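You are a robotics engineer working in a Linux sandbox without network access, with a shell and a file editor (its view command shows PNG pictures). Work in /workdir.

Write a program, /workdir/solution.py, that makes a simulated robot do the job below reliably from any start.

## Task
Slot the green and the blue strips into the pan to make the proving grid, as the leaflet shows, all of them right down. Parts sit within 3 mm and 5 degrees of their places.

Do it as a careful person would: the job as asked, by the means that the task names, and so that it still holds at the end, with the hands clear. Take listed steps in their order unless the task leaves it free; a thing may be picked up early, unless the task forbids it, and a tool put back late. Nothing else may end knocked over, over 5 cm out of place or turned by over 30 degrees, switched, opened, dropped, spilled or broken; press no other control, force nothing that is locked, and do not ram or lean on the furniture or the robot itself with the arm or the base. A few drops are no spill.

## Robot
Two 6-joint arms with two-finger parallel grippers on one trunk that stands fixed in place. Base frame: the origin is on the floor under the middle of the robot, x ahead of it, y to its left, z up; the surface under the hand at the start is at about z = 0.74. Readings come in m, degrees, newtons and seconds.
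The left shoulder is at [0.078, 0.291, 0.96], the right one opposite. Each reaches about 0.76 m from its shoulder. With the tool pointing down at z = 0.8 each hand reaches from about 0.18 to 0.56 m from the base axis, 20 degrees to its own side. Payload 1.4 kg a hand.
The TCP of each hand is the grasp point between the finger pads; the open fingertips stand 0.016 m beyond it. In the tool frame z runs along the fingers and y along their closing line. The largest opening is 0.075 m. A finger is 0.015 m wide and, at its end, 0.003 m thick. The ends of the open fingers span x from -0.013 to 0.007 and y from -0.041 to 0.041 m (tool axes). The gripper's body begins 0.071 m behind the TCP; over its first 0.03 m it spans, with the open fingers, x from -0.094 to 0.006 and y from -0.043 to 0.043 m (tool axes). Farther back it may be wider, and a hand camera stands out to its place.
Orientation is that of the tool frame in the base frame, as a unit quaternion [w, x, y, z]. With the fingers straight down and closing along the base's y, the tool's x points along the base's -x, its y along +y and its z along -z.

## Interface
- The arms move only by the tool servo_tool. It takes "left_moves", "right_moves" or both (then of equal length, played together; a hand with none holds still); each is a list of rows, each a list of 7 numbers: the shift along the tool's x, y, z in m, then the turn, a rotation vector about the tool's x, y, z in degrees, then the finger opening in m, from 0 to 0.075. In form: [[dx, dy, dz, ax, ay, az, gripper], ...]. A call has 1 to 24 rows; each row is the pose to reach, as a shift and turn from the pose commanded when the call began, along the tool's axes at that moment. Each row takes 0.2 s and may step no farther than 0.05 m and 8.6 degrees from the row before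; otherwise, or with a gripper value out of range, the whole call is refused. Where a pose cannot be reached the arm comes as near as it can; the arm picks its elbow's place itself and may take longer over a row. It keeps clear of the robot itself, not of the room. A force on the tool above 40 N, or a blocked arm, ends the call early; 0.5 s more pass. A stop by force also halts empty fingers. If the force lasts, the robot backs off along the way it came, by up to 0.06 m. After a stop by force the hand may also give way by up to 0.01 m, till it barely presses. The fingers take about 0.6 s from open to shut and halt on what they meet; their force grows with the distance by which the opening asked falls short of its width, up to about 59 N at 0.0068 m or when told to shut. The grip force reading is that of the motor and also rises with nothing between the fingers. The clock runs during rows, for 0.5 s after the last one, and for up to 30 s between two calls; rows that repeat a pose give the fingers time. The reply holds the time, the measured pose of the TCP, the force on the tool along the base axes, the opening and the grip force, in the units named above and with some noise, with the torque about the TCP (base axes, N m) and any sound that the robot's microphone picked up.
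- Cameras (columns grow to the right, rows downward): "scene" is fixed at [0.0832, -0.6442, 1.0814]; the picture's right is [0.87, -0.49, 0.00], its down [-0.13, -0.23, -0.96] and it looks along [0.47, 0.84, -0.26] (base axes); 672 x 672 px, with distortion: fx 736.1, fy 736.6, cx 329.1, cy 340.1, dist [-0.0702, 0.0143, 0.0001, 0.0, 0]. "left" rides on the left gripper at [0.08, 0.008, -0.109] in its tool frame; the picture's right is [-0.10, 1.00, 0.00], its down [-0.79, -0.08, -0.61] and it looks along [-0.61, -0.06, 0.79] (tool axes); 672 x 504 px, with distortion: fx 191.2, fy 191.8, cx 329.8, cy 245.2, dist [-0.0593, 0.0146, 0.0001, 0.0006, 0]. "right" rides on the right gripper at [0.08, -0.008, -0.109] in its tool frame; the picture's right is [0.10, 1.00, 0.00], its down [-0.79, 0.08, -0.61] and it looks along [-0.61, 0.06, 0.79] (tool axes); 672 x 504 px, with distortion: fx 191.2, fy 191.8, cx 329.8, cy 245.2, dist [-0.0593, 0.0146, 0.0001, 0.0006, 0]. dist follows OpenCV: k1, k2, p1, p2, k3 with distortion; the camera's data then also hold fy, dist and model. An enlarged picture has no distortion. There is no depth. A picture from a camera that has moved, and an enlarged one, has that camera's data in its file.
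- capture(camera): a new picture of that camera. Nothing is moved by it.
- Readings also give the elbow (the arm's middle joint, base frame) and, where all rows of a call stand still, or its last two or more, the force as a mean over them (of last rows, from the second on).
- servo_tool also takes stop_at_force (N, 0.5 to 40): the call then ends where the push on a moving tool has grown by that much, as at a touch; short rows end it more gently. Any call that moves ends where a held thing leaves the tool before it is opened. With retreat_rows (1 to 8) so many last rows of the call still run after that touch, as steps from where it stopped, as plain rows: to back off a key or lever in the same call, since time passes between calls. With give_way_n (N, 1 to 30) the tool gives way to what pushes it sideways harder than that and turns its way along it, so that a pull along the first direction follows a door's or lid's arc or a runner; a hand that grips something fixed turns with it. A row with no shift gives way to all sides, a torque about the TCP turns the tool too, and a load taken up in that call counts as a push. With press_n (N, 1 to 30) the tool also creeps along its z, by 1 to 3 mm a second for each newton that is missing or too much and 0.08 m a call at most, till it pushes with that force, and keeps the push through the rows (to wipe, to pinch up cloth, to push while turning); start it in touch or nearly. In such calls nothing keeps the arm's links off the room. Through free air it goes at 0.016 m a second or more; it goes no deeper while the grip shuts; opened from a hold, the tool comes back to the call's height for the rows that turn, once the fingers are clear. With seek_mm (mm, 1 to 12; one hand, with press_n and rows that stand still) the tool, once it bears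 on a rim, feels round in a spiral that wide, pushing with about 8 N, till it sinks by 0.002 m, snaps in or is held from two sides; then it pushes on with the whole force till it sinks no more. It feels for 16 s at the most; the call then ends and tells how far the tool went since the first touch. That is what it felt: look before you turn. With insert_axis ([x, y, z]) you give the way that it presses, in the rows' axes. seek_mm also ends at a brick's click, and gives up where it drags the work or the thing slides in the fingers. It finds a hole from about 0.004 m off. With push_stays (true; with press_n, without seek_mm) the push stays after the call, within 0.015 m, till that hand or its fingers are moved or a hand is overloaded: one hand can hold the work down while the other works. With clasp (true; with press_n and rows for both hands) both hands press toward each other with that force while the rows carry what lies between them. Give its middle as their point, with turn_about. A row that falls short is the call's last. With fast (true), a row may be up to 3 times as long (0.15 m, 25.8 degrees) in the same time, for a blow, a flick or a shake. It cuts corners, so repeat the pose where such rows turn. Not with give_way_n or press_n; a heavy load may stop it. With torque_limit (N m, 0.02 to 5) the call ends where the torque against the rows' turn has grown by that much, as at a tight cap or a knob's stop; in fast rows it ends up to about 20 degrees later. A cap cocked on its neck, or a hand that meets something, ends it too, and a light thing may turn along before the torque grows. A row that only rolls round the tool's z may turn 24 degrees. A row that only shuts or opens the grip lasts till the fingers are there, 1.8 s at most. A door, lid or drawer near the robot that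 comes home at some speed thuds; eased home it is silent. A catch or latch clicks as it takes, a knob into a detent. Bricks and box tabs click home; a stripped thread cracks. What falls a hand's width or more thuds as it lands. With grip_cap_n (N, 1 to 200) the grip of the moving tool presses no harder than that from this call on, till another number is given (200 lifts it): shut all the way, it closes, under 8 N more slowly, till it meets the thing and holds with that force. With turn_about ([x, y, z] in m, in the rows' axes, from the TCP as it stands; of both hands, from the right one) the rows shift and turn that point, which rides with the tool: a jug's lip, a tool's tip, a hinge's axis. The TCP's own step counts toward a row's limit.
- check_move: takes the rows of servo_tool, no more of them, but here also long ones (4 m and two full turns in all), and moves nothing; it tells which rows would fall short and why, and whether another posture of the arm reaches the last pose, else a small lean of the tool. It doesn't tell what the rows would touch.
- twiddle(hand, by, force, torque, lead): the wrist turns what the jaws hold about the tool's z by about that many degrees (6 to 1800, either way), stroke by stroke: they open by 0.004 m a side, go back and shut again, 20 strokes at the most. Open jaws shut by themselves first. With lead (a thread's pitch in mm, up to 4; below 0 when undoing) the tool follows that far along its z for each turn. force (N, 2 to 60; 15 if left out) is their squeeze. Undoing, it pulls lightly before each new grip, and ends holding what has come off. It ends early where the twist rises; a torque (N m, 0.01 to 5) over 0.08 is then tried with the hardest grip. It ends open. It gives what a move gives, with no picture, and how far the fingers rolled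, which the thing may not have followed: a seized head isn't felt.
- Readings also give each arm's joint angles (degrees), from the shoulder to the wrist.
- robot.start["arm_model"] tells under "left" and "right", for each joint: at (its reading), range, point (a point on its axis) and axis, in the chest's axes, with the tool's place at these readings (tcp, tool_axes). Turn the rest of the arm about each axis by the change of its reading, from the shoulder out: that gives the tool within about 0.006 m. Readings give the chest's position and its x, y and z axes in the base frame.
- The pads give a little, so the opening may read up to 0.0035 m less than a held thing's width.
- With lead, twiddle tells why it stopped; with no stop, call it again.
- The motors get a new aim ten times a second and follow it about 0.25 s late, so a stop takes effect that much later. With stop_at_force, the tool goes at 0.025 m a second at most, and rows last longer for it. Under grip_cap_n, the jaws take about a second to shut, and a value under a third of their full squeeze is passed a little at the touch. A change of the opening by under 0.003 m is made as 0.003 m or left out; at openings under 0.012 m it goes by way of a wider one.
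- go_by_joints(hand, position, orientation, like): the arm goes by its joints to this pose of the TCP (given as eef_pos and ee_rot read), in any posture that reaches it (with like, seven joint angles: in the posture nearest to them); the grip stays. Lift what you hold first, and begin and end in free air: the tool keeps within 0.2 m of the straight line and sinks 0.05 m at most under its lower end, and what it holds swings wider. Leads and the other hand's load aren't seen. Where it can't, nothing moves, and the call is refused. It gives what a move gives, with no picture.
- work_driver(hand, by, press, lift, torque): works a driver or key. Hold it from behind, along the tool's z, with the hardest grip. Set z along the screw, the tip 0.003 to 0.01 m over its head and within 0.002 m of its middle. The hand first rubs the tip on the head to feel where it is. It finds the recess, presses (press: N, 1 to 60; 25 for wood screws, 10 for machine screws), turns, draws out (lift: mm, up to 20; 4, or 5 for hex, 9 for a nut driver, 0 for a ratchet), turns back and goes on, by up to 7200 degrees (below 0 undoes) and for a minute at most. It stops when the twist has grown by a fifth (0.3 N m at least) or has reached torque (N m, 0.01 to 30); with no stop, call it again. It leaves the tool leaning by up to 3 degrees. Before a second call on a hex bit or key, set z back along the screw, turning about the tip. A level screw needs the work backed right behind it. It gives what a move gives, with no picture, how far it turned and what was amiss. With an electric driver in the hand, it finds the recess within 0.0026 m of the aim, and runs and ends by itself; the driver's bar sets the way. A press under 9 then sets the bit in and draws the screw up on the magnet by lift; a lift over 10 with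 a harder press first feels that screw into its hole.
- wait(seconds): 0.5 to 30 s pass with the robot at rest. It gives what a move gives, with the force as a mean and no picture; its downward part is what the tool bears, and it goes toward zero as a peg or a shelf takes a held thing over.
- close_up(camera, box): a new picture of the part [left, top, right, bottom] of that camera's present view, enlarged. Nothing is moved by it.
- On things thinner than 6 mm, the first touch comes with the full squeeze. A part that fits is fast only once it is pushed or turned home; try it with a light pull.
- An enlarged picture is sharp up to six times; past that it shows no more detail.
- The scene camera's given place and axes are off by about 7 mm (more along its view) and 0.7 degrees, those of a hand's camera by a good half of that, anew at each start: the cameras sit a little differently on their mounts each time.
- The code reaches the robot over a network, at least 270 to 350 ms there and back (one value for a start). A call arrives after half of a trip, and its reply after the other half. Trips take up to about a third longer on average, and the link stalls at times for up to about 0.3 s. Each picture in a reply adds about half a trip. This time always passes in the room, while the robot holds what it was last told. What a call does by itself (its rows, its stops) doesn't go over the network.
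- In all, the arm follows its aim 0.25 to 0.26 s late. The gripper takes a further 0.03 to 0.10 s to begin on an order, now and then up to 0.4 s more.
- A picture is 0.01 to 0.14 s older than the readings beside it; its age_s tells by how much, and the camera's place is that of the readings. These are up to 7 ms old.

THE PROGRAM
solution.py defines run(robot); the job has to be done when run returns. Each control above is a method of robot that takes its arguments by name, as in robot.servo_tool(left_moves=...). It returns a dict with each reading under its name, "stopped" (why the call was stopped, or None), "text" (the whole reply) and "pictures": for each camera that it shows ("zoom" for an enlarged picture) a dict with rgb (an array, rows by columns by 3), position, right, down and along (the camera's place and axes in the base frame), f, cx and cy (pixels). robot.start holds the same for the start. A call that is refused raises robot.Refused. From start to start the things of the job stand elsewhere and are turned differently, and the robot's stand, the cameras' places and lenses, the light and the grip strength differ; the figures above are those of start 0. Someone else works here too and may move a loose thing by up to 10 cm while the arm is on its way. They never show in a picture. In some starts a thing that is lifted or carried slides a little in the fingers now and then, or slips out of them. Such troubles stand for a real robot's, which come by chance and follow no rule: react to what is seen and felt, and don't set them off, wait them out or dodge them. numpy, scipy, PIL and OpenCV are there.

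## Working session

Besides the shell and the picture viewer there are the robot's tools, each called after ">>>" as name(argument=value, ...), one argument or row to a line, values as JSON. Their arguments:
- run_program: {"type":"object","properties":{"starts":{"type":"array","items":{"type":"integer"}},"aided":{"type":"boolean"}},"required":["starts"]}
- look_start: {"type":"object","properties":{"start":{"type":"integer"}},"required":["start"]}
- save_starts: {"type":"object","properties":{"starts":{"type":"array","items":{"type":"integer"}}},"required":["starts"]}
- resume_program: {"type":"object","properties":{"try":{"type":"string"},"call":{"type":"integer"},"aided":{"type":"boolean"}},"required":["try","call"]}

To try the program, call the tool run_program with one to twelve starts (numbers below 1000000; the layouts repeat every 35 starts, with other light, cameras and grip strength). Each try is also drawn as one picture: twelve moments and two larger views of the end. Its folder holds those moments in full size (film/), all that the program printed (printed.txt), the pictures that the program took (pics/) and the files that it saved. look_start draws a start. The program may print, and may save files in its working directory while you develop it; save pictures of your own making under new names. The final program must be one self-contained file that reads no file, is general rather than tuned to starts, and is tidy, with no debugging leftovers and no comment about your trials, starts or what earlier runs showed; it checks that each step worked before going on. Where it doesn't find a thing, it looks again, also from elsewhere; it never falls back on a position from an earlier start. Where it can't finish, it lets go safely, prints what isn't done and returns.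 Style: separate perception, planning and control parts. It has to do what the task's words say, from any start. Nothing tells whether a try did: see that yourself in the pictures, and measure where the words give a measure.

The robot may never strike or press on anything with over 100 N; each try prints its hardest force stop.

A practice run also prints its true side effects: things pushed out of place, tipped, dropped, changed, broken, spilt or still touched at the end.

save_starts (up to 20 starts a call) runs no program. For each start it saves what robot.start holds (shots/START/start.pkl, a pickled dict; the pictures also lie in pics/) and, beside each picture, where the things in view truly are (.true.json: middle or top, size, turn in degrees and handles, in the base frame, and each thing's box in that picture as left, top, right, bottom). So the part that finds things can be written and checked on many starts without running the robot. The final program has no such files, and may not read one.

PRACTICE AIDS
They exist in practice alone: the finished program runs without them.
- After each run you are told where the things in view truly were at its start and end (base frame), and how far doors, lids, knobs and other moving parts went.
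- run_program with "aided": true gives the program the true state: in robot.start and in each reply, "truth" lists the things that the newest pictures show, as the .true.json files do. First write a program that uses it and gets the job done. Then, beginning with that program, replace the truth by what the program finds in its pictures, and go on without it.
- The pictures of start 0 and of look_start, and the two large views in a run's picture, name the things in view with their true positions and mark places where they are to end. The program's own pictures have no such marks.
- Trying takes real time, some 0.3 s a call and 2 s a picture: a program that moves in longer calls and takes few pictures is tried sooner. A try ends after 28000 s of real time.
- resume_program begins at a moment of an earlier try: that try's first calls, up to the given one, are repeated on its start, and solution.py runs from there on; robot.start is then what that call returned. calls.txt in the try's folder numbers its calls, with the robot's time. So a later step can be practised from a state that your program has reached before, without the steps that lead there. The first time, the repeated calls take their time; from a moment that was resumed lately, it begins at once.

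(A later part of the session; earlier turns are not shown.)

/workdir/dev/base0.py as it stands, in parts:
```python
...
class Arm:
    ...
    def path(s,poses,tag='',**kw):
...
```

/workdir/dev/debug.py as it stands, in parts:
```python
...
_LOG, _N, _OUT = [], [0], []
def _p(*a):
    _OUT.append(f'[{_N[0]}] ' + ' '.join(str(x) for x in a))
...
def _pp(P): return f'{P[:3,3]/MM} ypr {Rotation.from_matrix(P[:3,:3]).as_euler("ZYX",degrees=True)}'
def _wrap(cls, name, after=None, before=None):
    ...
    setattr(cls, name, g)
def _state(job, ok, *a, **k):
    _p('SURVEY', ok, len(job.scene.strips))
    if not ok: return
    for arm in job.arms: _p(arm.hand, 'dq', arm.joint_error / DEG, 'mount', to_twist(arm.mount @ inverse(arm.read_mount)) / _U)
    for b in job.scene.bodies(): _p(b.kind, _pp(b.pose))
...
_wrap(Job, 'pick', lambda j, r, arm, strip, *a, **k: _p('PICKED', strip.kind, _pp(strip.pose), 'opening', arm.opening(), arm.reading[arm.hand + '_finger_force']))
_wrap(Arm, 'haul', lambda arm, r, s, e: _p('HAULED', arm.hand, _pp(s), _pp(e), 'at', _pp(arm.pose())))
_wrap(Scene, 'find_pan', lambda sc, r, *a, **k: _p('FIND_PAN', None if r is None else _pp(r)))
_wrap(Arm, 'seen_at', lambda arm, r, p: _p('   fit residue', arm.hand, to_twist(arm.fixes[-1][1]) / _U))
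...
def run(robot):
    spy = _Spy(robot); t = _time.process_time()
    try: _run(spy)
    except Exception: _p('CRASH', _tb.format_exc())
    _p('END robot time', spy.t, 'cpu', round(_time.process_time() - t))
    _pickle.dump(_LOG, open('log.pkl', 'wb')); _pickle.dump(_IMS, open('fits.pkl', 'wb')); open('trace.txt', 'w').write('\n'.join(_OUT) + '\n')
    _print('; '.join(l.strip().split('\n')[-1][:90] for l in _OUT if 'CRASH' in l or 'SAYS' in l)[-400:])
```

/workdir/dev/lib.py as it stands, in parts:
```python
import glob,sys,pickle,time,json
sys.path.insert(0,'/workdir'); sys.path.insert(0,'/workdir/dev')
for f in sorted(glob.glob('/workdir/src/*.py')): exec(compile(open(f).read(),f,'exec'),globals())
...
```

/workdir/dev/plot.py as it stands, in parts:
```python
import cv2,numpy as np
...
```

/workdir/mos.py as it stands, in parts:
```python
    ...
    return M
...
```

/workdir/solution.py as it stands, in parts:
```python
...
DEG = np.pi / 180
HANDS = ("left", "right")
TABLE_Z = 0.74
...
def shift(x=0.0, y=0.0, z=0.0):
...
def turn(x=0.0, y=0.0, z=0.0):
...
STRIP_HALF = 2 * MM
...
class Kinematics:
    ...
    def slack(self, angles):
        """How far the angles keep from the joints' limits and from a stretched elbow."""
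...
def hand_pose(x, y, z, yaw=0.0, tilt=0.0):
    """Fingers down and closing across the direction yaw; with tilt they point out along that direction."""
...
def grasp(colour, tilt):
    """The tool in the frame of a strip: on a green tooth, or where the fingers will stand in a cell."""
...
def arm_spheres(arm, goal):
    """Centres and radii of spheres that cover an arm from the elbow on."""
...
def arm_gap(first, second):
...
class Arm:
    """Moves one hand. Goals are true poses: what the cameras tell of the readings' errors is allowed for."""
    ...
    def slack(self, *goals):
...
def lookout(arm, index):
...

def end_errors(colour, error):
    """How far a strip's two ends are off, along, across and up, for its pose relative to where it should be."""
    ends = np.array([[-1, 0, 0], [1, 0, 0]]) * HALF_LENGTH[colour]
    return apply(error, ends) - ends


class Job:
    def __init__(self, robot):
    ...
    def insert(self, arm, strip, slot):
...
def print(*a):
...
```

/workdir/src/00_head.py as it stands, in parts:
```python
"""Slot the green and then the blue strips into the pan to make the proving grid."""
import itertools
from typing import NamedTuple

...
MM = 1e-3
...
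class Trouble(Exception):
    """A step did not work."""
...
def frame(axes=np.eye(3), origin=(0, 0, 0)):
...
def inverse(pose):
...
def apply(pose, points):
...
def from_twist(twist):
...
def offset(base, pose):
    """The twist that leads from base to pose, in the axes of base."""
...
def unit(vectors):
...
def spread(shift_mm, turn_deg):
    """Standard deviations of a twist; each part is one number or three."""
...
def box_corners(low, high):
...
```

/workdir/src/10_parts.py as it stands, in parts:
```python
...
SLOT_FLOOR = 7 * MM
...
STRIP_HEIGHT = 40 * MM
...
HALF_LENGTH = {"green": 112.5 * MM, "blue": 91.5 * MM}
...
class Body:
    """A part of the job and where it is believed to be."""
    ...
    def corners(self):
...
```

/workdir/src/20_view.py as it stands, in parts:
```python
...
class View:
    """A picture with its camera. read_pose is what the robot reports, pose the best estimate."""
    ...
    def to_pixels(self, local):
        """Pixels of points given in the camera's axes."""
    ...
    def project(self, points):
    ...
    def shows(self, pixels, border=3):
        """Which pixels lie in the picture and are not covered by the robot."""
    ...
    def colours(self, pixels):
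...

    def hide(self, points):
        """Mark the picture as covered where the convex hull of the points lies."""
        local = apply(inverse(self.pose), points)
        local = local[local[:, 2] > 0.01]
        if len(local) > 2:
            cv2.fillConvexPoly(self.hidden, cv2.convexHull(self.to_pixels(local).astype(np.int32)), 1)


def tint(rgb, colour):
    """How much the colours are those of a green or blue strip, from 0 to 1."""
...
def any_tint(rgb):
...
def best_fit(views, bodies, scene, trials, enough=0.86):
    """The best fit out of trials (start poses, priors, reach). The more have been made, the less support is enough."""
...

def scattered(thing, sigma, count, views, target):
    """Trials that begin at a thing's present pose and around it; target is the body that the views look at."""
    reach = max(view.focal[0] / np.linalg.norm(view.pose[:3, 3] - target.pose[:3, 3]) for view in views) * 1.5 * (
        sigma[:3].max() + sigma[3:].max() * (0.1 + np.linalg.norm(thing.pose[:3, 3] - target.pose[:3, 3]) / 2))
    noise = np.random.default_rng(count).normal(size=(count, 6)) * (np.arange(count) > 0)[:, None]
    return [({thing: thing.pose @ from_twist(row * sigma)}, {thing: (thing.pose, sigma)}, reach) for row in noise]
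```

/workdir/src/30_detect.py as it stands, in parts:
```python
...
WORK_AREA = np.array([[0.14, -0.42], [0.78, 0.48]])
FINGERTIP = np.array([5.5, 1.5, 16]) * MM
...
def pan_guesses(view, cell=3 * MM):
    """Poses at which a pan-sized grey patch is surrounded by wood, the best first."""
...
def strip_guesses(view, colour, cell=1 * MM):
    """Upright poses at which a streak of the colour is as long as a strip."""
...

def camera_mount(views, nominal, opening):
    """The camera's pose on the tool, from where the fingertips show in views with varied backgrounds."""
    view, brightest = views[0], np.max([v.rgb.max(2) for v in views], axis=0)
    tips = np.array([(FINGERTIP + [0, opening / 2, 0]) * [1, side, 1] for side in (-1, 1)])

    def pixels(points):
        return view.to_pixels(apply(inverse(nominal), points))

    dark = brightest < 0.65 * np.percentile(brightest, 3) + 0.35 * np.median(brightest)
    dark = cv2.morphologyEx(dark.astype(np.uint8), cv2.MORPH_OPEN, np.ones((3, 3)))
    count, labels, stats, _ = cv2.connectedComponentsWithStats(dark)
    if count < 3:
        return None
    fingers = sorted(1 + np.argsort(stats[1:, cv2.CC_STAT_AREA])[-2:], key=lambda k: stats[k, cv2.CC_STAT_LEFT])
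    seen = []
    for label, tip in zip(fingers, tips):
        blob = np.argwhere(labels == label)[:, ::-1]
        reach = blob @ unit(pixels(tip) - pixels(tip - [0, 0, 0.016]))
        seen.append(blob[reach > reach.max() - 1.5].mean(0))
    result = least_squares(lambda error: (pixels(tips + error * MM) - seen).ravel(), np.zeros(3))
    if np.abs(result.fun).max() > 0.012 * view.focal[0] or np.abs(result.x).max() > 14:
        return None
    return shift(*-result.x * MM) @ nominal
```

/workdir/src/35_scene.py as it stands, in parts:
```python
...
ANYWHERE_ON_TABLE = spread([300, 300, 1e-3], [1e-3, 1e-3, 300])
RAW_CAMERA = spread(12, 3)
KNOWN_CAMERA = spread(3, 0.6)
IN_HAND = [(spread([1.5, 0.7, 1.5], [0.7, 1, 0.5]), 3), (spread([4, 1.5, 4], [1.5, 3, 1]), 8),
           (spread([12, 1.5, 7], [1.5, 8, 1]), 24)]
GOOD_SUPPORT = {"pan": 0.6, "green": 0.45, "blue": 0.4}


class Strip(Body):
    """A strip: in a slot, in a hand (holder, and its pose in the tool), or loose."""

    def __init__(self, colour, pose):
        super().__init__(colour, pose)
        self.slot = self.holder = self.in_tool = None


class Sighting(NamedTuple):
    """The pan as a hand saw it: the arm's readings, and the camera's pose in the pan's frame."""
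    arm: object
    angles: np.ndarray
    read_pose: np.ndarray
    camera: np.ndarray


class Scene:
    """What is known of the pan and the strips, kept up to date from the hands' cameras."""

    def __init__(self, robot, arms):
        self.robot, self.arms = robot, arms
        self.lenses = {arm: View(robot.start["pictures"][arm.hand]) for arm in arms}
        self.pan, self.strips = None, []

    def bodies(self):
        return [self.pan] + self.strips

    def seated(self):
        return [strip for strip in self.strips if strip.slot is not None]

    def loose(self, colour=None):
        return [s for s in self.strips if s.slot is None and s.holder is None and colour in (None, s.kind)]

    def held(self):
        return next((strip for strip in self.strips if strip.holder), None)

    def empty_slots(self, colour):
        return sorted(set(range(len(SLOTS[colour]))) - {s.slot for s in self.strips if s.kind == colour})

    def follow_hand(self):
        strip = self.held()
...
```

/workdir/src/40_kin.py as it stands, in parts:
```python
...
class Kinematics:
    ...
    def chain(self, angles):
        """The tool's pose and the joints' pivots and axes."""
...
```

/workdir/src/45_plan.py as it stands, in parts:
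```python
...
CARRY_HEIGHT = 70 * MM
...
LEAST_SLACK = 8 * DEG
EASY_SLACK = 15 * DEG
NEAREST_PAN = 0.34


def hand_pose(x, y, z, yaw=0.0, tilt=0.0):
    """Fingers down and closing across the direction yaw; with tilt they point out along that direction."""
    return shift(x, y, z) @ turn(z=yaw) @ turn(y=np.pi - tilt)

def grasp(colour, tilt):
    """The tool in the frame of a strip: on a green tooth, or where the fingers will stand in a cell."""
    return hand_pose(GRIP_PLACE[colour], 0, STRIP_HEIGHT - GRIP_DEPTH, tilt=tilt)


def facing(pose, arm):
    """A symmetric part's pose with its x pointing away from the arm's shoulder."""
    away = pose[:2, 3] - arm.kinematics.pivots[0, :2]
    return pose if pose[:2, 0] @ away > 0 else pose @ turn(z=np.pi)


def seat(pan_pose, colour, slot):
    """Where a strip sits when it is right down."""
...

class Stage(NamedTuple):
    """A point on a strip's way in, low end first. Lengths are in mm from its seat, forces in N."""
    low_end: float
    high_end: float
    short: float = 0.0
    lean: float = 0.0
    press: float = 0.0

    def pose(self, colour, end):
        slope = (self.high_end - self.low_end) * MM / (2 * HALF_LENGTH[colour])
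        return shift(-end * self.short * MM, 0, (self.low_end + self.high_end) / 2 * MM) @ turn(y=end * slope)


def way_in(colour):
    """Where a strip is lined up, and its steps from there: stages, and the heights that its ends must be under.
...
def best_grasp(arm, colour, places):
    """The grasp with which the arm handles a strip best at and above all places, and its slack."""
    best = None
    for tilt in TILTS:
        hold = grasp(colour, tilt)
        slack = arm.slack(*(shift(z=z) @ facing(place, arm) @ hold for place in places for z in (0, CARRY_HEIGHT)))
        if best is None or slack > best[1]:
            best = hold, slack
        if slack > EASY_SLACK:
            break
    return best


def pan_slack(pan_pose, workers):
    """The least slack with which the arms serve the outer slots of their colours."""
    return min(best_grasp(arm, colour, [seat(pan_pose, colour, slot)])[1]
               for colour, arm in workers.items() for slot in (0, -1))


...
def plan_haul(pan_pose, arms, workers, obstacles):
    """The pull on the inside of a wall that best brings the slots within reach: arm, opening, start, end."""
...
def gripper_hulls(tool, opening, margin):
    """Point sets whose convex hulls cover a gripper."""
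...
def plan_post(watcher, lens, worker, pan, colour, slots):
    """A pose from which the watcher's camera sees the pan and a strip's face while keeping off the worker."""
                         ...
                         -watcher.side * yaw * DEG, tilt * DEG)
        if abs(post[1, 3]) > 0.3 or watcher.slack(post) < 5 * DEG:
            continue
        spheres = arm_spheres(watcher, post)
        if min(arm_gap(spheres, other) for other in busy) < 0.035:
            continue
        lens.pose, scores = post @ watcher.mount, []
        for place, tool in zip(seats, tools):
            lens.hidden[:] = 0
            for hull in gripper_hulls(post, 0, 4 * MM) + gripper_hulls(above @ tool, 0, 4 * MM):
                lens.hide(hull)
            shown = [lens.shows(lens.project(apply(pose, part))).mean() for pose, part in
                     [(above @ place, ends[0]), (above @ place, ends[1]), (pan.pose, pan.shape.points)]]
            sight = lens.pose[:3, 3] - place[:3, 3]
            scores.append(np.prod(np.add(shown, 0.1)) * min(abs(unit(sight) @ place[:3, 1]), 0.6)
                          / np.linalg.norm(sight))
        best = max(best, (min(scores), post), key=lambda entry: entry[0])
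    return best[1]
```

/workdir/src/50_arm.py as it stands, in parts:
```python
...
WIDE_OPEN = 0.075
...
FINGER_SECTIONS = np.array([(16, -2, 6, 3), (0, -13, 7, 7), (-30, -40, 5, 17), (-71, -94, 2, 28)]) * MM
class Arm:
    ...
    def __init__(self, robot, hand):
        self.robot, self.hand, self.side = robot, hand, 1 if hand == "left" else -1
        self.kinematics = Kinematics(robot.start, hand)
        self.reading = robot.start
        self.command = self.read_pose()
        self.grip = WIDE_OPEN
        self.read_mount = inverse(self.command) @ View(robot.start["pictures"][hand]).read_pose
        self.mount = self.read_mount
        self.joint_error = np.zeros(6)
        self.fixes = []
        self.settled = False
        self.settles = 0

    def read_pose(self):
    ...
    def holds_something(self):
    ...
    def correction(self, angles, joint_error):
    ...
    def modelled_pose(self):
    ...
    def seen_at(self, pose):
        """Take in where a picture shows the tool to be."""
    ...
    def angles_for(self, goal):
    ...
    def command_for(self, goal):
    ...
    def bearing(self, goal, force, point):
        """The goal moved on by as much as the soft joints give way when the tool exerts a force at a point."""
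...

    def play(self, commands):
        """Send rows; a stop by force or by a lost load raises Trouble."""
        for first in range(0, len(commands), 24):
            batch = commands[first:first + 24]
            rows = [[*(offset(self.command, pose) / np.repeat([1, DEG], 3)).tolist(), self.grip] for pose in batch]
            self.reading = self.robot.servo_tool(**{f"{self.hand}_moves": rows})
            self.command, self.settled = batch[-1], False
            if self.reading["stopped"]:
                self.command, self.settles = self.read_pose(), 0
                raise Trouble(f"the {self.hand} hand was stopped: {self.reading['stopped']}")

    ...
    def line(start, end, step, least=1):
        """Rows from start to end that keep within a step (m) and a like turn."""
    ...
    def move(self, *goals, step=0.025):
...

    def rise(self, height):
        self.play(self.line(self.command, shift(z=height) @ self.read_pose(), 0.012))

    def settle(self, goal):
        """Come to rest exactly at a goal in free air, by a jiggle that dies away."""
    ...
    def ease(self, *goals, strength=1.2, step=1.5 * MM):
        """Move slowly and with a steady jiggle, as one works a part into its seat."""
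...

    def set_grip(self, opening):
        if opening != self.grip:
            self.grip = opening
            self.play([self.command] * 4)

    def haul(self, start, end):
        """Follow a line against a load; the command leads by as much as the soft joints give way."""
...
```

```bash
cd /workdir && cat dev/lib.py | head -40; cat > dev/t3.py <<'E'
import sys,pickle,time; sys.path.insert(0,'/workdir')
from solution import *
import builtins; print=builtins.print
class R: start=pickle.load(open('/workdir/shots/0/start.pkl','rb'))
arms=[Arm(R,h) for h in HANDS]
print(arms[0].kinematics.limits/DEG)
def edge(colour,side,end,tilt):
    return shift(end*{'green':.076,'blue':.054}[colour],0,.02)@turn(x=side*np.pi/2)@hand_pose(0,0,-STRIP_HALF,tilt=tilt)@shift(-.002,0,-.016)
giver,taker=arms
for side,end in itertools.product((1,-1),(1,-1)):
    t=time.time()
    g=edge('blue',side,end,10*DEG); h=turn(z=np.pi*(end<0))@grasp('blue',15*DEG)
    res=[]
    for x,y,yaw,roll in itertools.product((.33,.42),(-.1,0,.1),range(0,360,20),(30,45,60)):
        P=shift(x,y,TABLE_Z+.12)@turn(z=yaw*DEG)@turn(x=-side*roll*DEG)
        s=giver.slack(P@g)
        if s<0: continue
        s2=taker.slack(P@h,P@shift(z=.05)@h)
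        if s2<0: continue
        A,B=arm_spheres(giver,P@g),arm_spheres(taker,P@h)
        gap=min(arm_gap((A[0][4:],A[1][4:]),B),arm_gap((B[0][4:],B[1][4:]),A))
        res.append((round(min(s,s2)/DEG),round(gap*1e3),x,y,yaw,roll))
    print(side,end,len(res),sorted([r for r in res if r[1]>20])[::-1][:5],round(time.time()-t,1))
E
python3 dev/t3.py
```

```text
import glob,sys,pickle,time,json
sys.path.insert(0,'/workdir'); sys.path.insert(0,'/workdir/dev')
for f in sorted(glob.glob('/workdir/src/*.py')): exec(compile(open(f).read(),f,'exec'),globals())
from mos import mosaic
from plot import panel
np.set_printoptions(precision=2,suppress=True,linewidth=200)
U=np.r_[[MM]*3,[DEG]*3]
def draw(view,fit=None,k=1,bodies=(),text=''):
    im=np.ascontiguousarray(view.rgb[...,::-1]).astype(np.uint8); im[view.hidden>0]=im[view.hidden>0]//2+np.array([50,0,50],np.uint8)
    im=cv2.resize(im,None,fx=k,fy=k,interpolation=cv2.INTER_CUBIC)
    ms=[m for m in fit.matches if m.view is view] if fit else [EdgeMatch(view,b,bodies,3) for b in bodies]
    for m in ms:
        if not len(m.points): continue
        for p,h in zip(view.project(apply(m.body.pose,m.points)),m.hits()):
            cv2.circle(im,tuple(np.rint((p+0.5)*k-0.5).astype(int)),0 if k<2 else 1,(0,255,255) if h else (0,0,255),-1)
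    cv2.putText(im,text,(5,18),0,0.55,(255,255,255),2); cv2.putText(im,text,(5,18),0,0.55,(0,0,0),1)
    return im
def true_bodies(things):
    out=[]
    for t in things:
        for k in SHAPES:
            if k in t['name'].split(): out.append(Body(k,shift(t['centre'][0],t['centre'][1],t['foot_top_z'][0])@turn(z=t['yaw']*DEG)))
    return out
[[-148.  -88.    2.  -88.    2. -118.]
 [ 173.  118.  175.   88.  178.  118.]]
1 1 1 [(2, 56, 0.33, 0.1, 100, 60)] 1.6
1 -1 24 [(27, 82, 0.33, -0.1, 220, 30), (22, 83, 0.33, 0, 220, 30), (20, 83, 0.33, 0, 220, 60), (20, 83, 0.33, 0, 220, 45), (17, 82, 0.33, -0.1, 220, 45)] 1.6
-1 1 79 [(45, 56, 0.33, 0.1, 0, 45), (44, 56, 0.33, 0, 20, 45), (43, 56, 0.33, 0, 0, 30), (42, 56, 0.33, -0.1, 20, 30), (41, 56, 0.33, -0.1, 20, 45)] 1.4
-1 -1 28 [(31, 84, 0.33, 0.1, 320, 45), (24, 85, 0.33, 0.1, 300, 60), (24, 84, 0.42, 0.1, 320, 60), (24, 84, 0.33, 0.1, 320, 60), (21, 84, 0.33, 0, 320, 45)] 1.3
```

```bash
cd /workdir && ls runs/017_start23/pics | tail -8; ls runs/017_start23/pics | head -12
```

```text
278_zoom.json
278_zoom.png
282_zoom.json
282_zoom.png
283_zoom.json
283_zoom.png
288_zoom.json
288_zoom.png
000_left.json
000_left.png
000_right.json
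000_right.png
000_scene.json
000_scene.png
006_left.json
006_left.png
008_zoom.json
008_zoom.png
012_left.json
012_left.png
```

```bash
cd /workdir && cp -r src dev/src_v1 && python3 - <<'E'
def sub(p, old, new):
    s=open(p).read(); assert s.count(old)==1,(p,old,s.count(old)); open(p,'w').write(s.replace(old,new))
sub('src/00_head.py','import itertools\n','import contextlib\nimport itertools\n')

sub('src/20_view.py','''    def hide(self, points):
        """Mark the picture as covered where the convex hull of the points lies."""
        local = apply(inverse(self.pose), points)
        local = local[local[:, 2] > 0.01]
        if len(local) > 2:
            cv2.fillConvexPoly(self.hidden, cv2.convexHull(self.to_pixels(local).astype(np.int32)), 1)
''','''    def outline(self, hulls):
        """A mask of where the convex hulls of some point sets lie in the picture."""
        mask = np.zeros_like(self.hidden)
        for points in hulls:
            local = apply(inverse(self.pose), points)
            local = local[local[:, 2] > 0.01]
            if len(local) > 2:
                cv2.fillConvexPoly(mask, cv2.convexHull(self.to_pixels(local).astype(np.int32)), 1)
        return mask
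''')

sub('src/30_detect.py','''def camera_mount(''','''def fallen_strip_guesses(views, colour, known, seed):
    """Poses, leaning any way, at which a strip covers the patches of its colour that the known ones leave over."""
    evidence = []
    for view in views:
        explained = cv2.dilate(view.outline(strip.corners() for strip in known), np.ones((3, 3)))
        coloured = tint(view.rgb, colour)
        layers = np.dstack([coloured * (explained == 0), 1 - (coloured + any_tint(view.rgb)) / 2])
        evidence.append((layers * (view.hidden == 0)[..., None]).astype(np.float32))
    face = np.array([(x * HALF_LENGTH[colour], 0, z * STRIP_HEIGHT)
                     for x in np.linspace(-0.95, 0.95, 10) for z in (-0.42, 0, 0.42)])

    def cover(states, strictness):
        axes = Rotation.from_euler("ZYX", states[:, 3:]).as_matrix()
        points, total = face @ axes.transpose(0, 2, 1) + states[:, None, :3], 0
        for view, layers in zip(views, evidence):
            seen = cv2.remap(layers, view.project(points).astype(np.float32), None, cv2.INTER_LINEAR)
            breadth = 0.2 + np.abs((unit(view.pose[:3, 3] - states[:, :3]) * axes[:, :, 1]).sum(1))
            total = total + breadth * (seen.mean(1) @ (1, -strictness))
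        return total

    random = np.random.default_rng(seed)
    low, high = np.c_[WORK_AREA - [(0, 0), (0.14, 0)], (TABLE_Z, TABLE_Z + 0.06), np.outer((-1, 1), (np.pi, 0.5, np.pi))]
    states = random.uniform(low, high, (30000, 6)) * (1, 1, 1, 1, 0.3, 1)
    for progress in np.linspace(0, 1, 30):
        best = states[np.argsort(-cover(states, min(0.3 + progress, 1)))[:50]]
        noise = random.normal(size=(1000, 6)) * spread([15, 15, 10], [10, 5, 40]) * 0.05 ** progress
        states = np.clip(np.vstack([best, np.repeat(best, 20, axis=0) + noise]), low, high)
    middle = frame(Rotation.from_euler("ZYX", best[0, 3:]).as_matrix(), best[0, :3])
    return [middle @ turn(x=(roll + flip) * DEG) @ shift(z=-STRIP_HEIGHT / 2)
            for roll in (0, -20, 20) for flip in (0, 180)]


def may_be_there(strip, views):
    """Whether the views show a strip's colours all along where its top edge should be."""
    top = apply(strip.pose, [(x * HALF_LENGTH[strip.kind], 0, STRIP_HEIGHT - MM) for x in np.linspace(-0.9, 0.9, 20)])
    seen = []
    for view in views:
        pixels = view.project(top)
        seen.extend(any_tint(view.colours(pixels[None]))[0, view.shows(pixels)] > 0.4)
    return sum(seen) > 0.8 * len(seen)


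def camera_mount(''')

s=open('src/35_scene.py').read()
head=s[:s.index('class Strip(Body)')]
open('src/35_scene.py','w').write(head+'''class Strip(Body):
    """A strip: in a slot, in a hand (holder, and its pose in the tool), or loose: in its rack or astray."""

    def __init__(self, colour, pose, astray=False):
        super().__init__(colour, pose)
        self.astray = astray
        self.slot = self.holder = self.in_tool = None


class Sighting(NamedTuple):
    """The pan as a hand saw it: the arm's readings, and the camera's pose in the pan's frame."""
    arm: object
    angles: np.ndarray
    read_pose: np.ndarray
    camera: np.ndarray


class Scene:
    """What is known of the pan and the strips, kept up to date from the hands' cameras."""

    def __init__(self, robot, arms):
        self.robot, self.arms = robot, arms
        self.lenses = {arm: View(robot.start["pictures"][arm.hand]) for arm in arms}
        self.pan, self.strips = None, []

    def bodies(self):
        return [self.pan] + self.strips

    def of_colour(self, colour):
        return [strip for strip in self.strips if colour in (None, strip.kind)]

    def seated(self, colour=None):
        return [strip for strip in self.of_colour(colour) if strip.slot is not None]

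    def loose(self, colour=None):
        return [strip for strip in self.of_colour(colour) if strip.slot is None and strip.holder is None]

    def held(self):
        return next((strip for strip in self.strips if strip.holder), None)

    def missing(self, colour):
        return len(SLOTS[colour]) - len(self.of_colour(colour))

    def empty_slots(self, colour):
        return sorted(set(range(len(SLOTS[colour]))) - {strip.slot for strip in self.of_colour(colour)})

    def slot_of(self, strip):
        """The slot in which a strip is right down, or None."""
        ends = [(side * HALF_LENGTH[strip.kind], 0, STRIP_HEIGHT) for side in (-1, 1)]
        for slot, order in itertools.product(range(len(SLOTS[strip.kind])), (1, -1)):
            seen = apply(inverse(seat(self.pan.pose, strip.kind, slot)) @ strip.pose, ends)
            if np.all(np.abs(seen[::order] - ends) < np.array([3, 2.8, 2.2]) * MM):
                return slot
        return None

    def follow_hand(self):
        strip = self.held()
        if strip:
            strip.pose = strip.holder.pose() @ strip.in_tool

    def picture(self, arm, focus=None):
        """A new view from a hand, enlarged on the focus points if there are any."""
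        lens = self.lenses[arm]
        lens.pose = arm.pose() @ arm.mount
        if focus is None:
            view = View(self.robot.capture(camera=arm.hand)["pictures"][arm.hand])
        else:
            pixels = np.clip(lens.project(focus), 14, lens.size - 14)
            box = np.r_[pixels.min(0) - 14, pixels.max(0) + 14].astype(int).tolist()
            view = View(self.robot.close_up(camera=arm.hand, box=box)["pictures"]["zoom"])
        view.pose = lens.pose
        for other in self.arms:
            view.hidden |= view.outline(gripper_hulls(other.pose(), other.opening(), (1 if other is arm else 4) * MM))
        return view

    def find_pan(self, view):
        """The pose at which a view shows the pan, or None. The view's pose is fitted along with it."""
        guesses = pan_guesses(view) + ([self.pan.pose] if self.pan else [])
        if not guesses:
            return None
        pan = Body("pan", guesses[0])
        trials = [({}, {view: (view.pose, RAW_CAMERA), pan: (guess @ shift(x * MM, y * MM), ANYWHERE_ON_TABLE)},
                   0.08 * view.focal[0]) for x, y in [(0, 0), (8, 8), (-8, -8), (8, -8), (-8, 8)] for guess in guesses]
        fit = best_fit([view], [pan], [pan], trials, 1)
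        if fit.support < GOOD_SUPPORT["pan"] or fit.samples < 300:
            return None
        reverse = self.pan is not None and pan.pose[:3, 0] @ self.pan.pose[:3, 0] < 0
        return pan.pose @ turn(z=np.pi * reverse)

    def sight_pan(self, arm, *others):
        """Find out how a hand stands to the pan; returns the placed view, which takes in other parts too."""
        view = self.picture(arm, np.vstack([body.corners() for body in (self.pan, *others)]))
        fit = best_fit([view], [self.pan] + self.seated(), self.bodies(), scattered(view, CAMERA, [view], self.pan))
        apparent = apply(arm.modelled_pose() @ arm.mount @ inverse(view.pose), self.pan.corners())
        if fit.support < GOOD_SUPPORT["pan"] or np.abs(apparent - self.pan.corners())[:, :2].max() > 0.018:
            raise Trouble("the pan is not where it was")
        arm.seen_at(view.pose @ inverse(arm.mount))
        return view

    def sight_strip(self, arm, strip):
        """Find out how a hand stands to the strip that it is about to take."""
        group = [strip] + [other for other in self.strips if other is not strip and not strip.holder
                           and np.linalg.norm(other.pose[:3, 3] - strip.pose[:3, 3]) < 0.08]
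        view = self.picture(arm, np.vstack([body.corners() for body in group]))
        view.pose = arm.modelled_pose() @ arm.mount
        play = {other: (other.pose, spread([1.5, 1.5, 1], [1, 0.3, 0.5])) for other in group}
        trials = [(start, priors | play, reach) for start, priors, reach in scattered(view, CAMERA, [view], strip)]
        best_fit([view], group, self.bodies(), trials)
        if not self.measure(strip, [view], STRIP[:1]):
            raise Trouble(f"a {strip.kind} strip is not where it was")
        arm.seen_at(view.pose @ inverse(arm.mount))

    def measure(self, strip, views, doubts):
        """Fit a strip to placed views, searching ever wider; true if it was found."""
        before, trials = strip.pose, scattered(strip, doubts, views, strip)
        found = best_fit(views, [strip], self.bodies(), trials, 0.82).support > GOOD_SUPPORT[strip.kind]
        if not found:
            strip.pose = before
        elif strip.holder:
            strip.in_tool = inverse(strip.holder.pose()) @ strip.pose
        return found

    def take_stock(self, views):
        """Find the strips in placed views: in the slots, where they were last seen, and elsewhere."""
        in_slots = [Strip(colour, seat(self.pan.pose, colour, slot), astray=True)
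                    for colour in SLOTS for slot in range(len(SLOTS[colour]))]
        racked = [strip for strip in self.loose() if not strip.astray]
        self.strips = ([strip for strip in self.strips if strip.holder]
                       + [strip for strip in in_slots + racked if may_be_there(strip, views)])
        self.follow_hand()
        self.strips = [strip for strip in self.strips if strip.holder or self.measure(strip, views, STRIP[:2])]
        for colour in SLOTS:
            if self.missing(colour) > 1:
                self.find_racked(colour, views)
            for seed in range(self.missing(colour) + 2):
                if self.missing(colour) > 0:
                    self.find_fallen(colour, views, seed)
        for strip in self.loose():
            strip.slot = self.slot_of(strip)

    def find_racked(self, colour, views):
        """Add the strips that stand side by side and are not known yet."""
        def is_new(pose):
            return all(np.any(np.abs(offset(strip.pose, pose)[:2]) > (0.12, 0.018)) for strip in self.strips)

        sigma = spread([20, 4, 2], [1, 0.5, 3])
        for view in views:
            fresh = [Strip(colour, pose) for pose in strip_guesses(view, colour) if is_new(pose)]
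            for strip in fresh:
                trials = [({strip: strip.pose @ shift(x * MM)}, {strip: (strip.pose, sigma)}, 0.03 * view.focal[0])
                          for x in (0, -12, 12, -30, 30, -42, 42)]
                fit = best_fit(views, [strip], self.bodies() + fresh, trials, 1)
                if fit.support > GOOD_SUPPORT[colour] and is_new(strip.pose):
                    self.strips.append(strip)

    def find_fallen(self, colour, views, seed):
        """Add a strip that lies anyhow, if one is found."""
        guesses = fallen_strip_guesses(views, colour, self.of_colour(colour), seed)
        strip = Strip(colour, guesses[0], astray=True)
        trials = [({strip: guess @ shift(x * MM)}, {strip: (guess, spread([20, 8, 8], [15, 4, 4]))},
                   0.04 * views[0].focal[0]) for x in (0, -10, 10) for guess in guesses]
        if best_fit(views, [strip], self.bodies() + [strip], trials, 1.2).support > GOOD_SUPPORT[colour]:
            self.strips.append(strip)


def calibrate(sightings, pan, doubt):
    """Fit the pan's place and the arms' errors, these within a share of their usual size; true if all agrees."""
    arms = list(dict.fromkeys(sighting.arm for sighting in sightings))
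    usual = np.array([0.7, 2, 2, 2, 1.5, 1.5, 0.4, 0.4, 0.4]) * DEG
    scale = np.r_[np.tile(doubt * usual, len(arms)), 0.3, 0.3, 1]

    def unpack(values):
        values = values * scale
        errors = {arm: arm.joint_error + values[9 * k:9 * k + 6] for k, arm in enumerate(arms)}
        mounts = {arm: turn(*values[9 * k + 6:9 * k + 9]) @ arm.mount for k, arm in enumerate(arms)}
        return errors, mounts, pan.pose @ shift(*values[-3:-1]) @ turn(z=values[-1])

    def misfit(values):
        errors, mounts, pan_pose = unpack(values)
        return np.concatenate([values] + [
            offset(arm.correction(angles, errors[arm]) @ read @ mounts[arm], pan_pose @ camera) / spread(1.5, 0.3)
            for arm, angles, read, camera in sightings])

    result = least_squares(misfit, np.zeros(len(scale)))
    if np.abs(result.fun[len(scale):]).max() > 5:
        return False
    errors, mounts, pan.pose = unpack(result.x)
    for arm in arms:
        arm.joint_error, arm.mount = errors[arm], mounts[arm]
    return True


''')
sub('src/35_scene.py','''KNOWN_CAMERA = spread(3, 0.6)
IN_HAND = [(spread([1.5, 0.7, 1.5], [0.7, 1, 0.5]), 3), (spread([4, 1.5, 4], [1.5, 3, 1]), 8),
           (spread([12, 1.5, 7], [1.5, 8, 1]), 24)]
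GOOD_SUPPORT = {"pan": 0.6,''','''CAMERA = [(spread(3, 0.6), 8), (spread(7.5, 1.5), 14)]
STRIP = [(spread([1.5, 0.7, 1.5], [0.7, 1, 0.5]), 3), (spread([4, 1.5, 4], [1.5, 3, 1]), 8),
         (spread([12, 1.5, 7], [1.5, 8, 1]), 24)]
GOOD_SUPPORT = {"pan": 0.55,''')
s=open('src/20_view.py').read()
s=s[:s.index('def scattered(')]+'''def scattered(thing, doubts, views, target):
    """Trials from a thing's pose and around it, for doubts (spread, number); the views look at the target."""
    zoom = max(view.focal[0] / np.linalg.norm(view.pose[:3, 3] - target.pose[:3, 3]) for view in views)
    lever = 0.1 + np.linalg.norm(thing.pose[:3, 3] - target.pose[:3, 3]) / 2
    trials = []
    for sigma, count in doubts:
        reach = 1.5 * zoom * (sigma[:3].max() + sigma[3:].max() * lever)
        noise = np.random.default_rng(count).normal(size=(count, 6)) * (np.arange(count) > 0)[:, None]
        trials += [({thing: thing.pose @ from_twist(row * sigma)}, {thing: (thing.pose, sigma)}, reach) for row in noise]
    return trials


'''
open('src/20_view.py','w').write(s)

# planning
sub('src/45_plan.py','''            lens.hidden[:] = 0
            for hull in gripper_hulls(post, 0, 4 * MM) + gripper_hulls(above @ tool, 0, 4 * MM):
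                lens.hide(hull)
''','''            lens.hidden = lens.outline(gripper_hulls(post, 0, 4 * MM) + gripper_hulls(above @ tool, 0, 4 * MM))
''')
sub('src/45_plan.py','shift(z=z) @ facing(place, arm) @ hold for place','shift(z=z) @ place @ hold for place')
sub('src/45_plan.py','best_grasp(arm, colour, [seat(pan_pose, colour, slot)])[1]','best_grasp(arm, colour, [facing(seat(pan_pose, colour, slot), arm)])[1]')
sub('src/45_plan.py','TILTS = ','EDGE_PLACES = {"green": (-76, 76, -100, 100), "blue": (-54, -82, 82)}\nFINGER_ROOM = 8 * MM\nTILTS = ')
sub('src/45_plan.py','''def facing(''','''def edge_grasps(colour):
    """Grasps across the width of a strip that lies flat, with the fingertips level with its underside."""
    return [shift(x * MM, 0, STRIP_HEIGHT / 2) @ turn(x=side * np.pi / 2)
            @ hand_pose(0, 0, -STRIP_HALF, tilt=tilt * DEG) @ shift(-2 * MM, 0, -FINGERTIP[2])
            for x in EDGE_PLACES[colour] for side in (-1, 1) for tilt in (0, 15, 30)]


def grip_width(hold):
    return np.abs(hold[1:3, 1]) @ (2 * STRIP_HALF, STRIP_HEIGHT)


def by_edges(hold):
    return grip_width(hold) > STRIP_HEIGHT / 2


def backed_off(hold, distance):
    """A grasp drawn back at a right angle to the strip's length."""
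    return shift(*-distance * unit(hold[:3, 2] * (0, 1, 1))) @ hold


def facing(''')
sub('src/45_plan.py','''def pan_slack(''','''def hindrance(tool, opening, bodies):
    """How much is in the way of a gripper: a count of the bodies' edge samples, and of millimetres of table."""
    x, y, z = np.vstack([apply(inverse(tool) @ body.pose, body.shape.points) for body in bodies]).T
    back, front, thickness = (np.interp(-z, -FINGER_SECTIONS[:, 0], column) for column in FINGER_SECTIONS.T[1:])
    beside = np.max([back - x, x - front, np.abs(y) - opening / 2 - thickness], axis=0)
    sunk = TABLE_Z - np.vstack(gripper_hulls(tool, opening, 0))[:, 2].min()
    return np.sum((beside < 2 * MM) & (z < FINGERTIP[2] - 2.5 * MM)) + 4 * max(sunk / MM - 3, 0)


def plan_pick(strips, seats, bodies):
    """The easiest way to take one of the strips, the earlier the better: arm, strip, the strip's pose, grasp.

    seats maps the arms that may be used, the best first, to where each would put the strip.
    """
    options = []
    for rank, strip in enumerate(strips):
        others = [body for body in bodies if body is not strip]
        for (second, arm), flip in itertools.product(enumerate(seats), (0, np.pi)):
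            place = strip.pose @ turn(z=flip)
            for hold in [best_grasp(arm, strip.kind, [place, seats[arm]])[0]] + edge_grasps(strip.kind):
                tool = place @ hold
                lean = np.arccos(np.clip(-tool[2, 2], -1, 1))
                slack = arm.slack(tool, place @ backed_off(hold, 0.04)) if lean < 65 * DEG else -np.pi
                if slack > -5 * DEG:
                    cost = (np.log1p(hindrance(tool, grip_width(hold) + 2 * FINGER_ROOM, others)) + lean + 1.5 * rank
                            + 4 * max(EASY_SLACK - slack, 0) + 0.3 * (second != by_edges(hold)) + 4 * abs(hold[0, 3]))
                    options.append((cost, (arm, strip, place, hold)))
        if any(cost < 1.5 * (rank + 1) for cost, _ in options):
            break
    return min(options, key=lambda option: option[0], default=(0, None))[1]


def pan_slack(''')
open('src/45_plan.py','a').write('''def plan_handover(giver, taker, strip, hold):
    """Where the giver best offers a strip that it holds by the edges: its pose, and the strip's pose in its tool."""
    best = 0, None
    for in_tool in (strip.in_tool, strip.in_tool @ turn(z=np.pi)):
        edges = inverse(in_tool)
        if abs(edges[0, 3] - hold[0, 3]) < 0.05:
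            continue
        for x, y, yaw, roll in itertools.product((0.34, 0.4), (-0.08, 0, 0.08), range(0, 360, 20), (30, 45)):
            place = shift(x, y, TABLE_Z + 0.12) @ turn(z=yaw * DEG) @ turn(x=np.sign(edges[1, 3]) * roll * DEG)
            slack = giver.slack(place @ edges, place @ backed_off(edges, 0.04))
            if slack > best[0]:
                slack = min(slack, taker.slack(place @ hold, place @ backed_off(hold, CARRY_HEIGHT)))
                best = max(best, (slack, (place @ edges, in_tool)), key=lambda entry: entry[0])
    return best[1]


def plan_set_down(arm, strip, bodies):
    """The tool's pose at which its strip is on the table, as far as can be from the other parts."""
    hold = inverse(strip.in_tool)
    resting = turn(x=np.sign(hold[1, 3]) * np.pi / 2 * by_edges(hold))
    others = np.vstack([apply(body.pose, body.shape.points[::5]) for body in bodies if body is not strip])
    places = [shift(x, y * arm.side, TABLE_Z) @ turn(z=yaw * DEG) @ resting
              for x in (0.3, 0.35) for y in (0.1, 0.2, 0.3) for yaw in (-90, -60, 60, 90)]

    def room(place):
        gaps = apply(place, strip.shape.points[::10])[:, None, :2] - others[:, :2]
        return arm.slack(place @ hold) > 0, np.linalg.norm(gaps, axis=2).min()

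    return max(places, key=room) @ hold


''')

# control
sub('src/50_arm.py','''    def play(self, commands):
        """Send rows; a stop by force or by a lost load raises Trouble."""
        for first in range(0, len(commands), 24):
            batch = commands[first:first + 24]
            rows = [[*(offset(self.command, pose) / np.repeat([1, DEG], 3)).tolist(), self.grip] for pose in batch]
''','''    def play(self, commands, openings=()):
        """Send rows, the first ones with openings of their own; a stop by force or a lost load raises Trouble."""
        openings = itertools.chain(openings, itertools.repeat(self.grip))
        for first in range(0, len(commands), 24):
            batch = commands[first:first + 24]
            rows = [np.r_[offset(self.command, pose) / np.repeat([1, DEG], 3), opening].tolist()
                    for pose, opening in zip(batch, openings)]
''')
sub('src/50_arm.py','''    def rise(''','''    def swing(self, goal):
        """Go to a goal along a straight line while the wrist's joints turn evenly, however far that is."""
        start, target = self.command, self.command_for(goal)
        angles = np.linspace(self.angles(), self.angles_for(goal), 5)[1:-1]
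        points = np.linspace(start[:3, 3], target[:3, 3], 5)[1:-1]
        stops = [start, *(frame(self.kinematics.pose(a)[:3, :3], p) for a, p in zip(angles, points)), target]
        self.play([pose for start, end in zip(stops, stops[1:]) for pose in self.line(start, end, 0.03)])

    def rise(''')
sub('src/50_arm.py','''    def set_grip(self, opening):
        if opening != self.grip:
            self.grip = opening
            self.play([self.command] * 4)
''','''    def shut_on(self, width):
        """Close the fingers slowly, going on after a jolt at the first touch; true if they hold that width."""
        openings, self.grip = np.arange(self.grip - 4 * MM, width - 2 * MM, -4 * MM), 0.0
        with contextlib.suppress(Trouble):
            self.play([self.command] * len(openings), openings)
        self.play([self.command] * 2)
        return -3.5 * MM < self.opening() - width < 2 * MM and self.holds_something()

    def open(self):
        self.grip = min(self.opening() + 2 * FINGER_ROOM, WIDE_OPEN)
        self.play([self.command] * 4)
''')
E
cat > src/70_task.py <<'E'
# ======================================================================================
# The job
# ======================================================================================

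ROUNDS = 14


class Job:
    """One hand works while the other one's camera watches from the side."""

    def __init__(self, robot):
        self.arms = [Arm(robot, hand) for hand in HANDS]
        self.scene = Scene(robot, self.arms)
        self.setbacks = (Trouble, robot.Refused)
        self.calibrated = False
        self.posted = None

    def other(self, arm):
        return self.arms[arm is self.arms[0]]

    def worker(self, colour):
        """The hand that holds a strip of this colour, else the one on whose side they stand."""
        held = self.scene.held()
        if held and held.kind == colour:
            return held.holder
        return self.arms[int(sum(strip.pose[1, 3] - 0.05 for strip in self.scene.loose(colour)) < 0)]

    def next_seat(self, arm, colour):
        """The empty slot farthest from the watching arm, so that seated strips do not hide the next one."""
        shoulder = self.other(arm).kinematics.pivots[0]
        seats = [facing(seat(self.scene.pan.pose, colour, slot), arm) for slot in self.scene.empty_slots(colour)]
        return max(seats, key=lambda place: np.linalg.norm(place[:3, 3] - shoulder))

    def park(self, *arms):
        self.posted = None
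        for arm in arms:
            if arm.pose()[2, 3] < TABLE_Z + 0.1:
                arm.rise(TABLE_Z + 0.12 - arm.pose()[2, 3])
            arm.swing(hand_pose(0.33, 0.3 * arm.side, TABLE_Z + 0.19, tilt=5 * DEG))

    def check_hands(self):
        """Note a strip that has left its hand, and let go of anything that is gripped by mistake."""
        strip = self.scene.held()
        if strip and not strip.holder.holds_something():
            self.scene.strips.remove(strip)
        for arm in self.arms:
            if arm.holds_something() and not (strip and strip.holder is arm):
                arm.open()

    def look_round(self, arm, first, wanted):
        """Views with their sightings of the pan, from as many lookouts as it takes to get the wanted number."""
        scene, sightings, tips = self.scene, {}, []
        arm.grip = WIDE_OPEN
        for index in range(first, first + len(LOOKOUTS)):
            arm.settle(lookout(arm, index, scene.pan))
            view = scene.picture(arm)
            pose = scene.find_pan(view)
            if pose is not None:
                scene.pan = Body("pan", pose)
                sightings[view] = Sighting(arm, arm.angles(), arm.read_pose(), inverse(pose) @ view.pose)
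            if not arm.mount_known:
                tips.append(scene.picture(arm, apply(arm.pose(), box_corners((0, -0.05, -0.02), (0.012, 0.05, 0.025)))))
                mount = camera_mount(tips, arm.mount, arm.opening()) if len(tips) >= 3 else None
                if mount is not None:
                    arm.mount, arm.mount_known = mount, True
            if len(sightings) >= wanted and arm.mount_known:
                break
        self.park(arm)
        if len(sightings) < wanted:
            raise Trouble(f"the {arm.hand} hand does not find the pan")
        return sightings

    def survey(self, first):
        """Find the pan and the strips. The first hand looks once more at the end, in case the pan has moved."""
        self.check_hands()
        for arm in self.arms:
            arm.fixes.clear()
        self.park(*self.arms)
        free, sightings = [arm for arm in self.arms if not arm.holds_something()], {}
        for arm in free:
            sightings |= self.look_round(arm, first, 3)
        sightings |= self.look_round(free[0], first + 3, 1)
        if not calibrate(list(sightings.values()), self.scene.pan, 0.15 if self.calibrated else 1):
            raise Trouble("the views of the pan do not agree")
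        self.calibrated = True
        for view, sighting in sightings.items():
            view.pose = self.scene.pan.pose @ sighting.camera
        self.scene.take_stock(list(sightings))

    def bring_pan_near(self):
        """Pull the pan closer as long as some of its slots are hard to reach."""
        scene = self.scene
        for _ in range(3):
            workers = {colour: self.worker(colour) for colour in SLOTS if scene.empty_slots(colour)}
            if pan_slack(scene.pan.pose, workers) > LEAST_SLACK:
                return
            free = [arm for arm in self.arms if not arm.holds_something()]
            plan = plan_haul(scene.pan.pose, free, workers, scene.loose())
            if plan is None:
                return
            arm, opening, start, end = plan
            self.park(*self.arms)
            arm.grip = opening
            for height in (CARRY_HEIGHT, 0.045):
                arm.settle(shift(z=height) @ start)
                scene.sight_pan(arm)
            arm.ease(start, step=3 * MM)
            arm.haul(start, end)
            arm.move(arm.pose() @ shift(-0.005, 0, -0.01), end @ shift(-0.01, 0, -CARRY_HEIGHT))
            scene.pan.pose = shift(*(end - start)[:3, 3]) @ scene.pan.pose
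            self.survey(0)

    def prepare(self, colour):
        """Have the pan within the worker's reach and the other hand at its post."""
        self.bring_pan_near()
        scene, worker = self.scene, self.worker(colour)
        watcher = self.other(worker)
        if self.posted != (watcher, colour):
            post = plan_post(watcher, scene.lenses[watcher], worker, scene.pan, colour, scene.empty_slots(colour))
            if post is None:
                raise Trouble("there is no place from which to watch")
            self.park(*self.arms)
            watcher.grip = 0.0
            watcher.settle(post)
            self.posted = watcher, colour

    def take(self, arm, strip, hold):
        """Line the open fingers up with a strip, go in and shut them on it."""
        width = grip_width(hold)
        arm.grip = width + 2 * FINGER_ROOM
        above = strip.pose @ backed_off(hold, CARRY_HEIGHT)
        arm.swing(shift(z=max(TABLE_Z + 0.1 - above[2, 3], 0)) @ above)
        for _ in range(3):
            arm.settle(strip.pose @ backed_off(hold, 0.04))
            self.scene.sight_strip(arm, strip)
            if np.abs(offset(strip.pose @ backed_off(hold, 0.04), arm.pose())[:3]).max() < 6 * MM:
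                break
        tool = strip.pose @ hold
        near = strip.pose @ backed_off(hold, 0.03)
        push = unit((tool - near)[:3, 3]) * (3 if by_edges(hold) else 1.2)
        arm.ease(near, arm.bearing(tool, push, tool[:3, 3]), step=4 * MM)
        if not arm.shut_on(width):
            arm.open()
            arm.move(above)
            raise Trouble(f"the {arm.hand} hand did not get hold of a {strip.kind} strip")
        astray = offset(strip.pose @ hold, arm.pose()) * [1, 0, 1, 0, 1, 0]
        strip.holder, strip.in_tool = arm, inverse(hold @ from_twist(astray))

    def pick(self, colour):
        """Lift a loose strip: one that has gone astray first, else the one next to the pan."""
        scene = self.scene
        stray = any(strip.astray for strip in scene.loose(colour))
        if stray:
            self.park(*self.arms)
        else:
            self.prepare(colour)
        arms = [self.worker(colour), self.other(self.worker(colour))][:1 + stray]
        strips = sorted(scene.loose(colour), key=lambda s: (not s.astray, abs(s.pose[1, 3] - scene.pan.pose[1, 3])))
        plan = plan_pick(strips, {arm: self.next_seat(arm, colour) for arm in arms}, scene.bodies())
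        if plan is None:
            raise Trouble(f"no {colour} strip is within sight and reach")
        arm, strip, strip.pose, hold = plan
        self.take(arm, strip, hold)
        drawn = strip.pose @ backed_off(hold, 0.02)
        arm.ease(drawn, strength=0.7, step=4 * MM)
        lowest = apply(drawn @ strip.in_tool, strip.shape.corners)[:, 2].min()
        arm.move(shift(z=max(TABLE_Z + CARRY_HEIGHT + SLOT_FLOOR - lowest, 0)) @ drawn, step=0.015)

    def hand_over(self, strip):
        """Pass a strip that is held by its edges to the other hand, which takes it by its faces."""
        scene, giver, taker = self.scene, strip.holder, self.other(strip.holder)
        hold = best_grasp(taker, strip.kind, [self.next_seat(taker, strip.kind)])[0]
        self.park(*self.arms)
        scene.follow_hand()
        if not scene.measure(strip, [scene.picture(giver, strip.corners())], [(spread(3, [2, 1, 4]), 12)]):
            raise Trouble(f"the {giver.hand} hand does not see its strip")
        plan = plan_handover(giver, taker, strip, hold)
        if plan is None:
            raise Trouble("the strip cannot be passed to the other hand")
        offer, strip.in_tool = plan
        giver.swing(offer)
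        giver.settle(offer)
        scene.follow_hand()
        self.take(taker, strip, hold)
        giver.open()
        giver.move(offer @ shift(z=-0.04), step=0.01)
        self.park(giver, taker)

    def watch(self, arm, strip, place):
        """Measure a strip with both cameras; returns its pose relative to its seat."""
        self.scene.follow_hand()
        views = [self.scene.sight_pan(hand, strip) for hand in (self.other(arm), arm)]
        self.scene.follow_hand()
        if not self.scene.measure(strip, views, STRIP):
            raise Trouble(f"the {strip.kind} strip is not in sight")
        return inverse(place) @ strip.pose

    def insert(self, arm, strip, place):
        """Line a held strip up over its seat and work it in, drawing it out again whenever it catches."""
        colour = strip.kind
        hover, steps = way_in(colour)

        def goal(stage):
            pose = place @ shift(y=aside) @ stage.pose(colour, end)
            force = place[:3, :3] @ (end * stage.lean, 0, -stage.press)
            return arm.bearing(pose @ inverse(strip.in_tool), force, pose[:3, 3])

        aside, end = 0.0, 1
        arm.move(goal(Stage(CARRY_HEIGHT / MM, CARRY_HEIGHT / MM)))
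        arm.settle(goal(Stage(hover.high_end + 5, hover.high_end + 5)))
        self.watch(arm, strip, place)
        for end in (1, 1, -1, -1, 1, -1):
            for _ in range(3):
                arm.settle(goal(hover))
                seen = self.watch(arm, strip, place)
                error = end_errors(colour, inverse(shift(y=aside) @ hover.pose(colour, end)) @ seen)
                if np.all(np.abs(error) < np.array([2, 1.1, 3]) * MM):
                    break
            for stages, heights in steps:
                arm.ease(*map(goal, stages))
                ends = end_errors(colour, self.watch(arm, strip, place))[::-end]
                if np.any(ends[:, 2] > np.array(heights) * MM):
                    break
            else:
                arm.ease(goal(Stage(0, 0, press=1)))
                return
            aside = np.clip(aside - 0.3 * ends[0, 1], -1.5 * MM, 1.5 * MM)
            arm.ease(goal(hover), step=3 * MM)
        raise Trouble(f"the {colour} strip does not go in")

    def let_go(self, arm, strip, place):
        """Leave a strip in its seat and see that it stays right down."""
        tool = arm.pose()
        arm.open()
        strip.holder, strip.astray = None, True
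        arm.move(shift(z=CARRY_HEIGHT) @ tool, step=0.01)
        self.watch(arm, strip, place)
        strip.slot = self.scene.slot_of(strip)
        if strip.slot is None:
            raise Trouble(f"the {strip.kind} strip did not stay down")

    def fill(self, colour):
        """Put one more strip of a colour into the pan."""
        if self.scene.held() is None:
            self.pick(colour)
        strip = self.scene.held()
        if by_edges(inverse(strip.in_tool)):
            self.hand_over(strip)
        self.prepare(colour)
        arm, place = strip.holder, self.next_seat(strip.holder, colour)
        self.insert(arm, strip, place)
        self.let_go(arm, strip, place)

    def set_down(self):
        """Put a held strip on a free part of the table."""
        self.check_hands()
        self.park(*self.arms)
        strip = self.scene.held()
        if strip:
            arm = strip.holder
            tool = plan_set_down(arm, strip, self.scene.bodies())
            arm.swing(shift(z=CARRY_HEIGHT) @ tool)
            arm.ease(arm.bearing(tool, (0, 0, -3), tool[:3, 3]), step=4 * MM)
            arm.open()
            self.scene.strips.remove(strip)
            self.park(arm)

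    def assemble(self):
        """Fill the empty slots, the green ones first."""
        scene = self.scene
        if scene.empty_slots("green") and scene.seated("blue"):
            raise Trouble("a green strip is not seen under the blue ones")
        for colour in SLOTS:
            if scene.empty_slots(colour) and scene.held() and scene.held().kind != colour:
                self.set_down()
            while scene.empty_slots(colour):
                self.fill(colour)

    def do(self):
        """Look and work by turns until a look shows the finished grid."""
        for count in range(ROUNDS):
            try:
                self.survey(first=2 * count)
                if not any(map(self.scene.empty_slots, SLOTS)):
                    return
                self.assemble()
            except self.setbacks as setback:
                print(f"Looking again: {setback}")
        with contextlib.suppress(*self.setbacks):
            self.set_down()
        for colour in SLOTS:
            if self.scene.empty_slots(colour):
                print(f"Not done: {len(self.scene.empty_slots(colour))} of the {colour} strips are not in their slots")


def run(robot):
    Job(robot).do()
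E
python3 - <<'E'
def sub(p, old, new):
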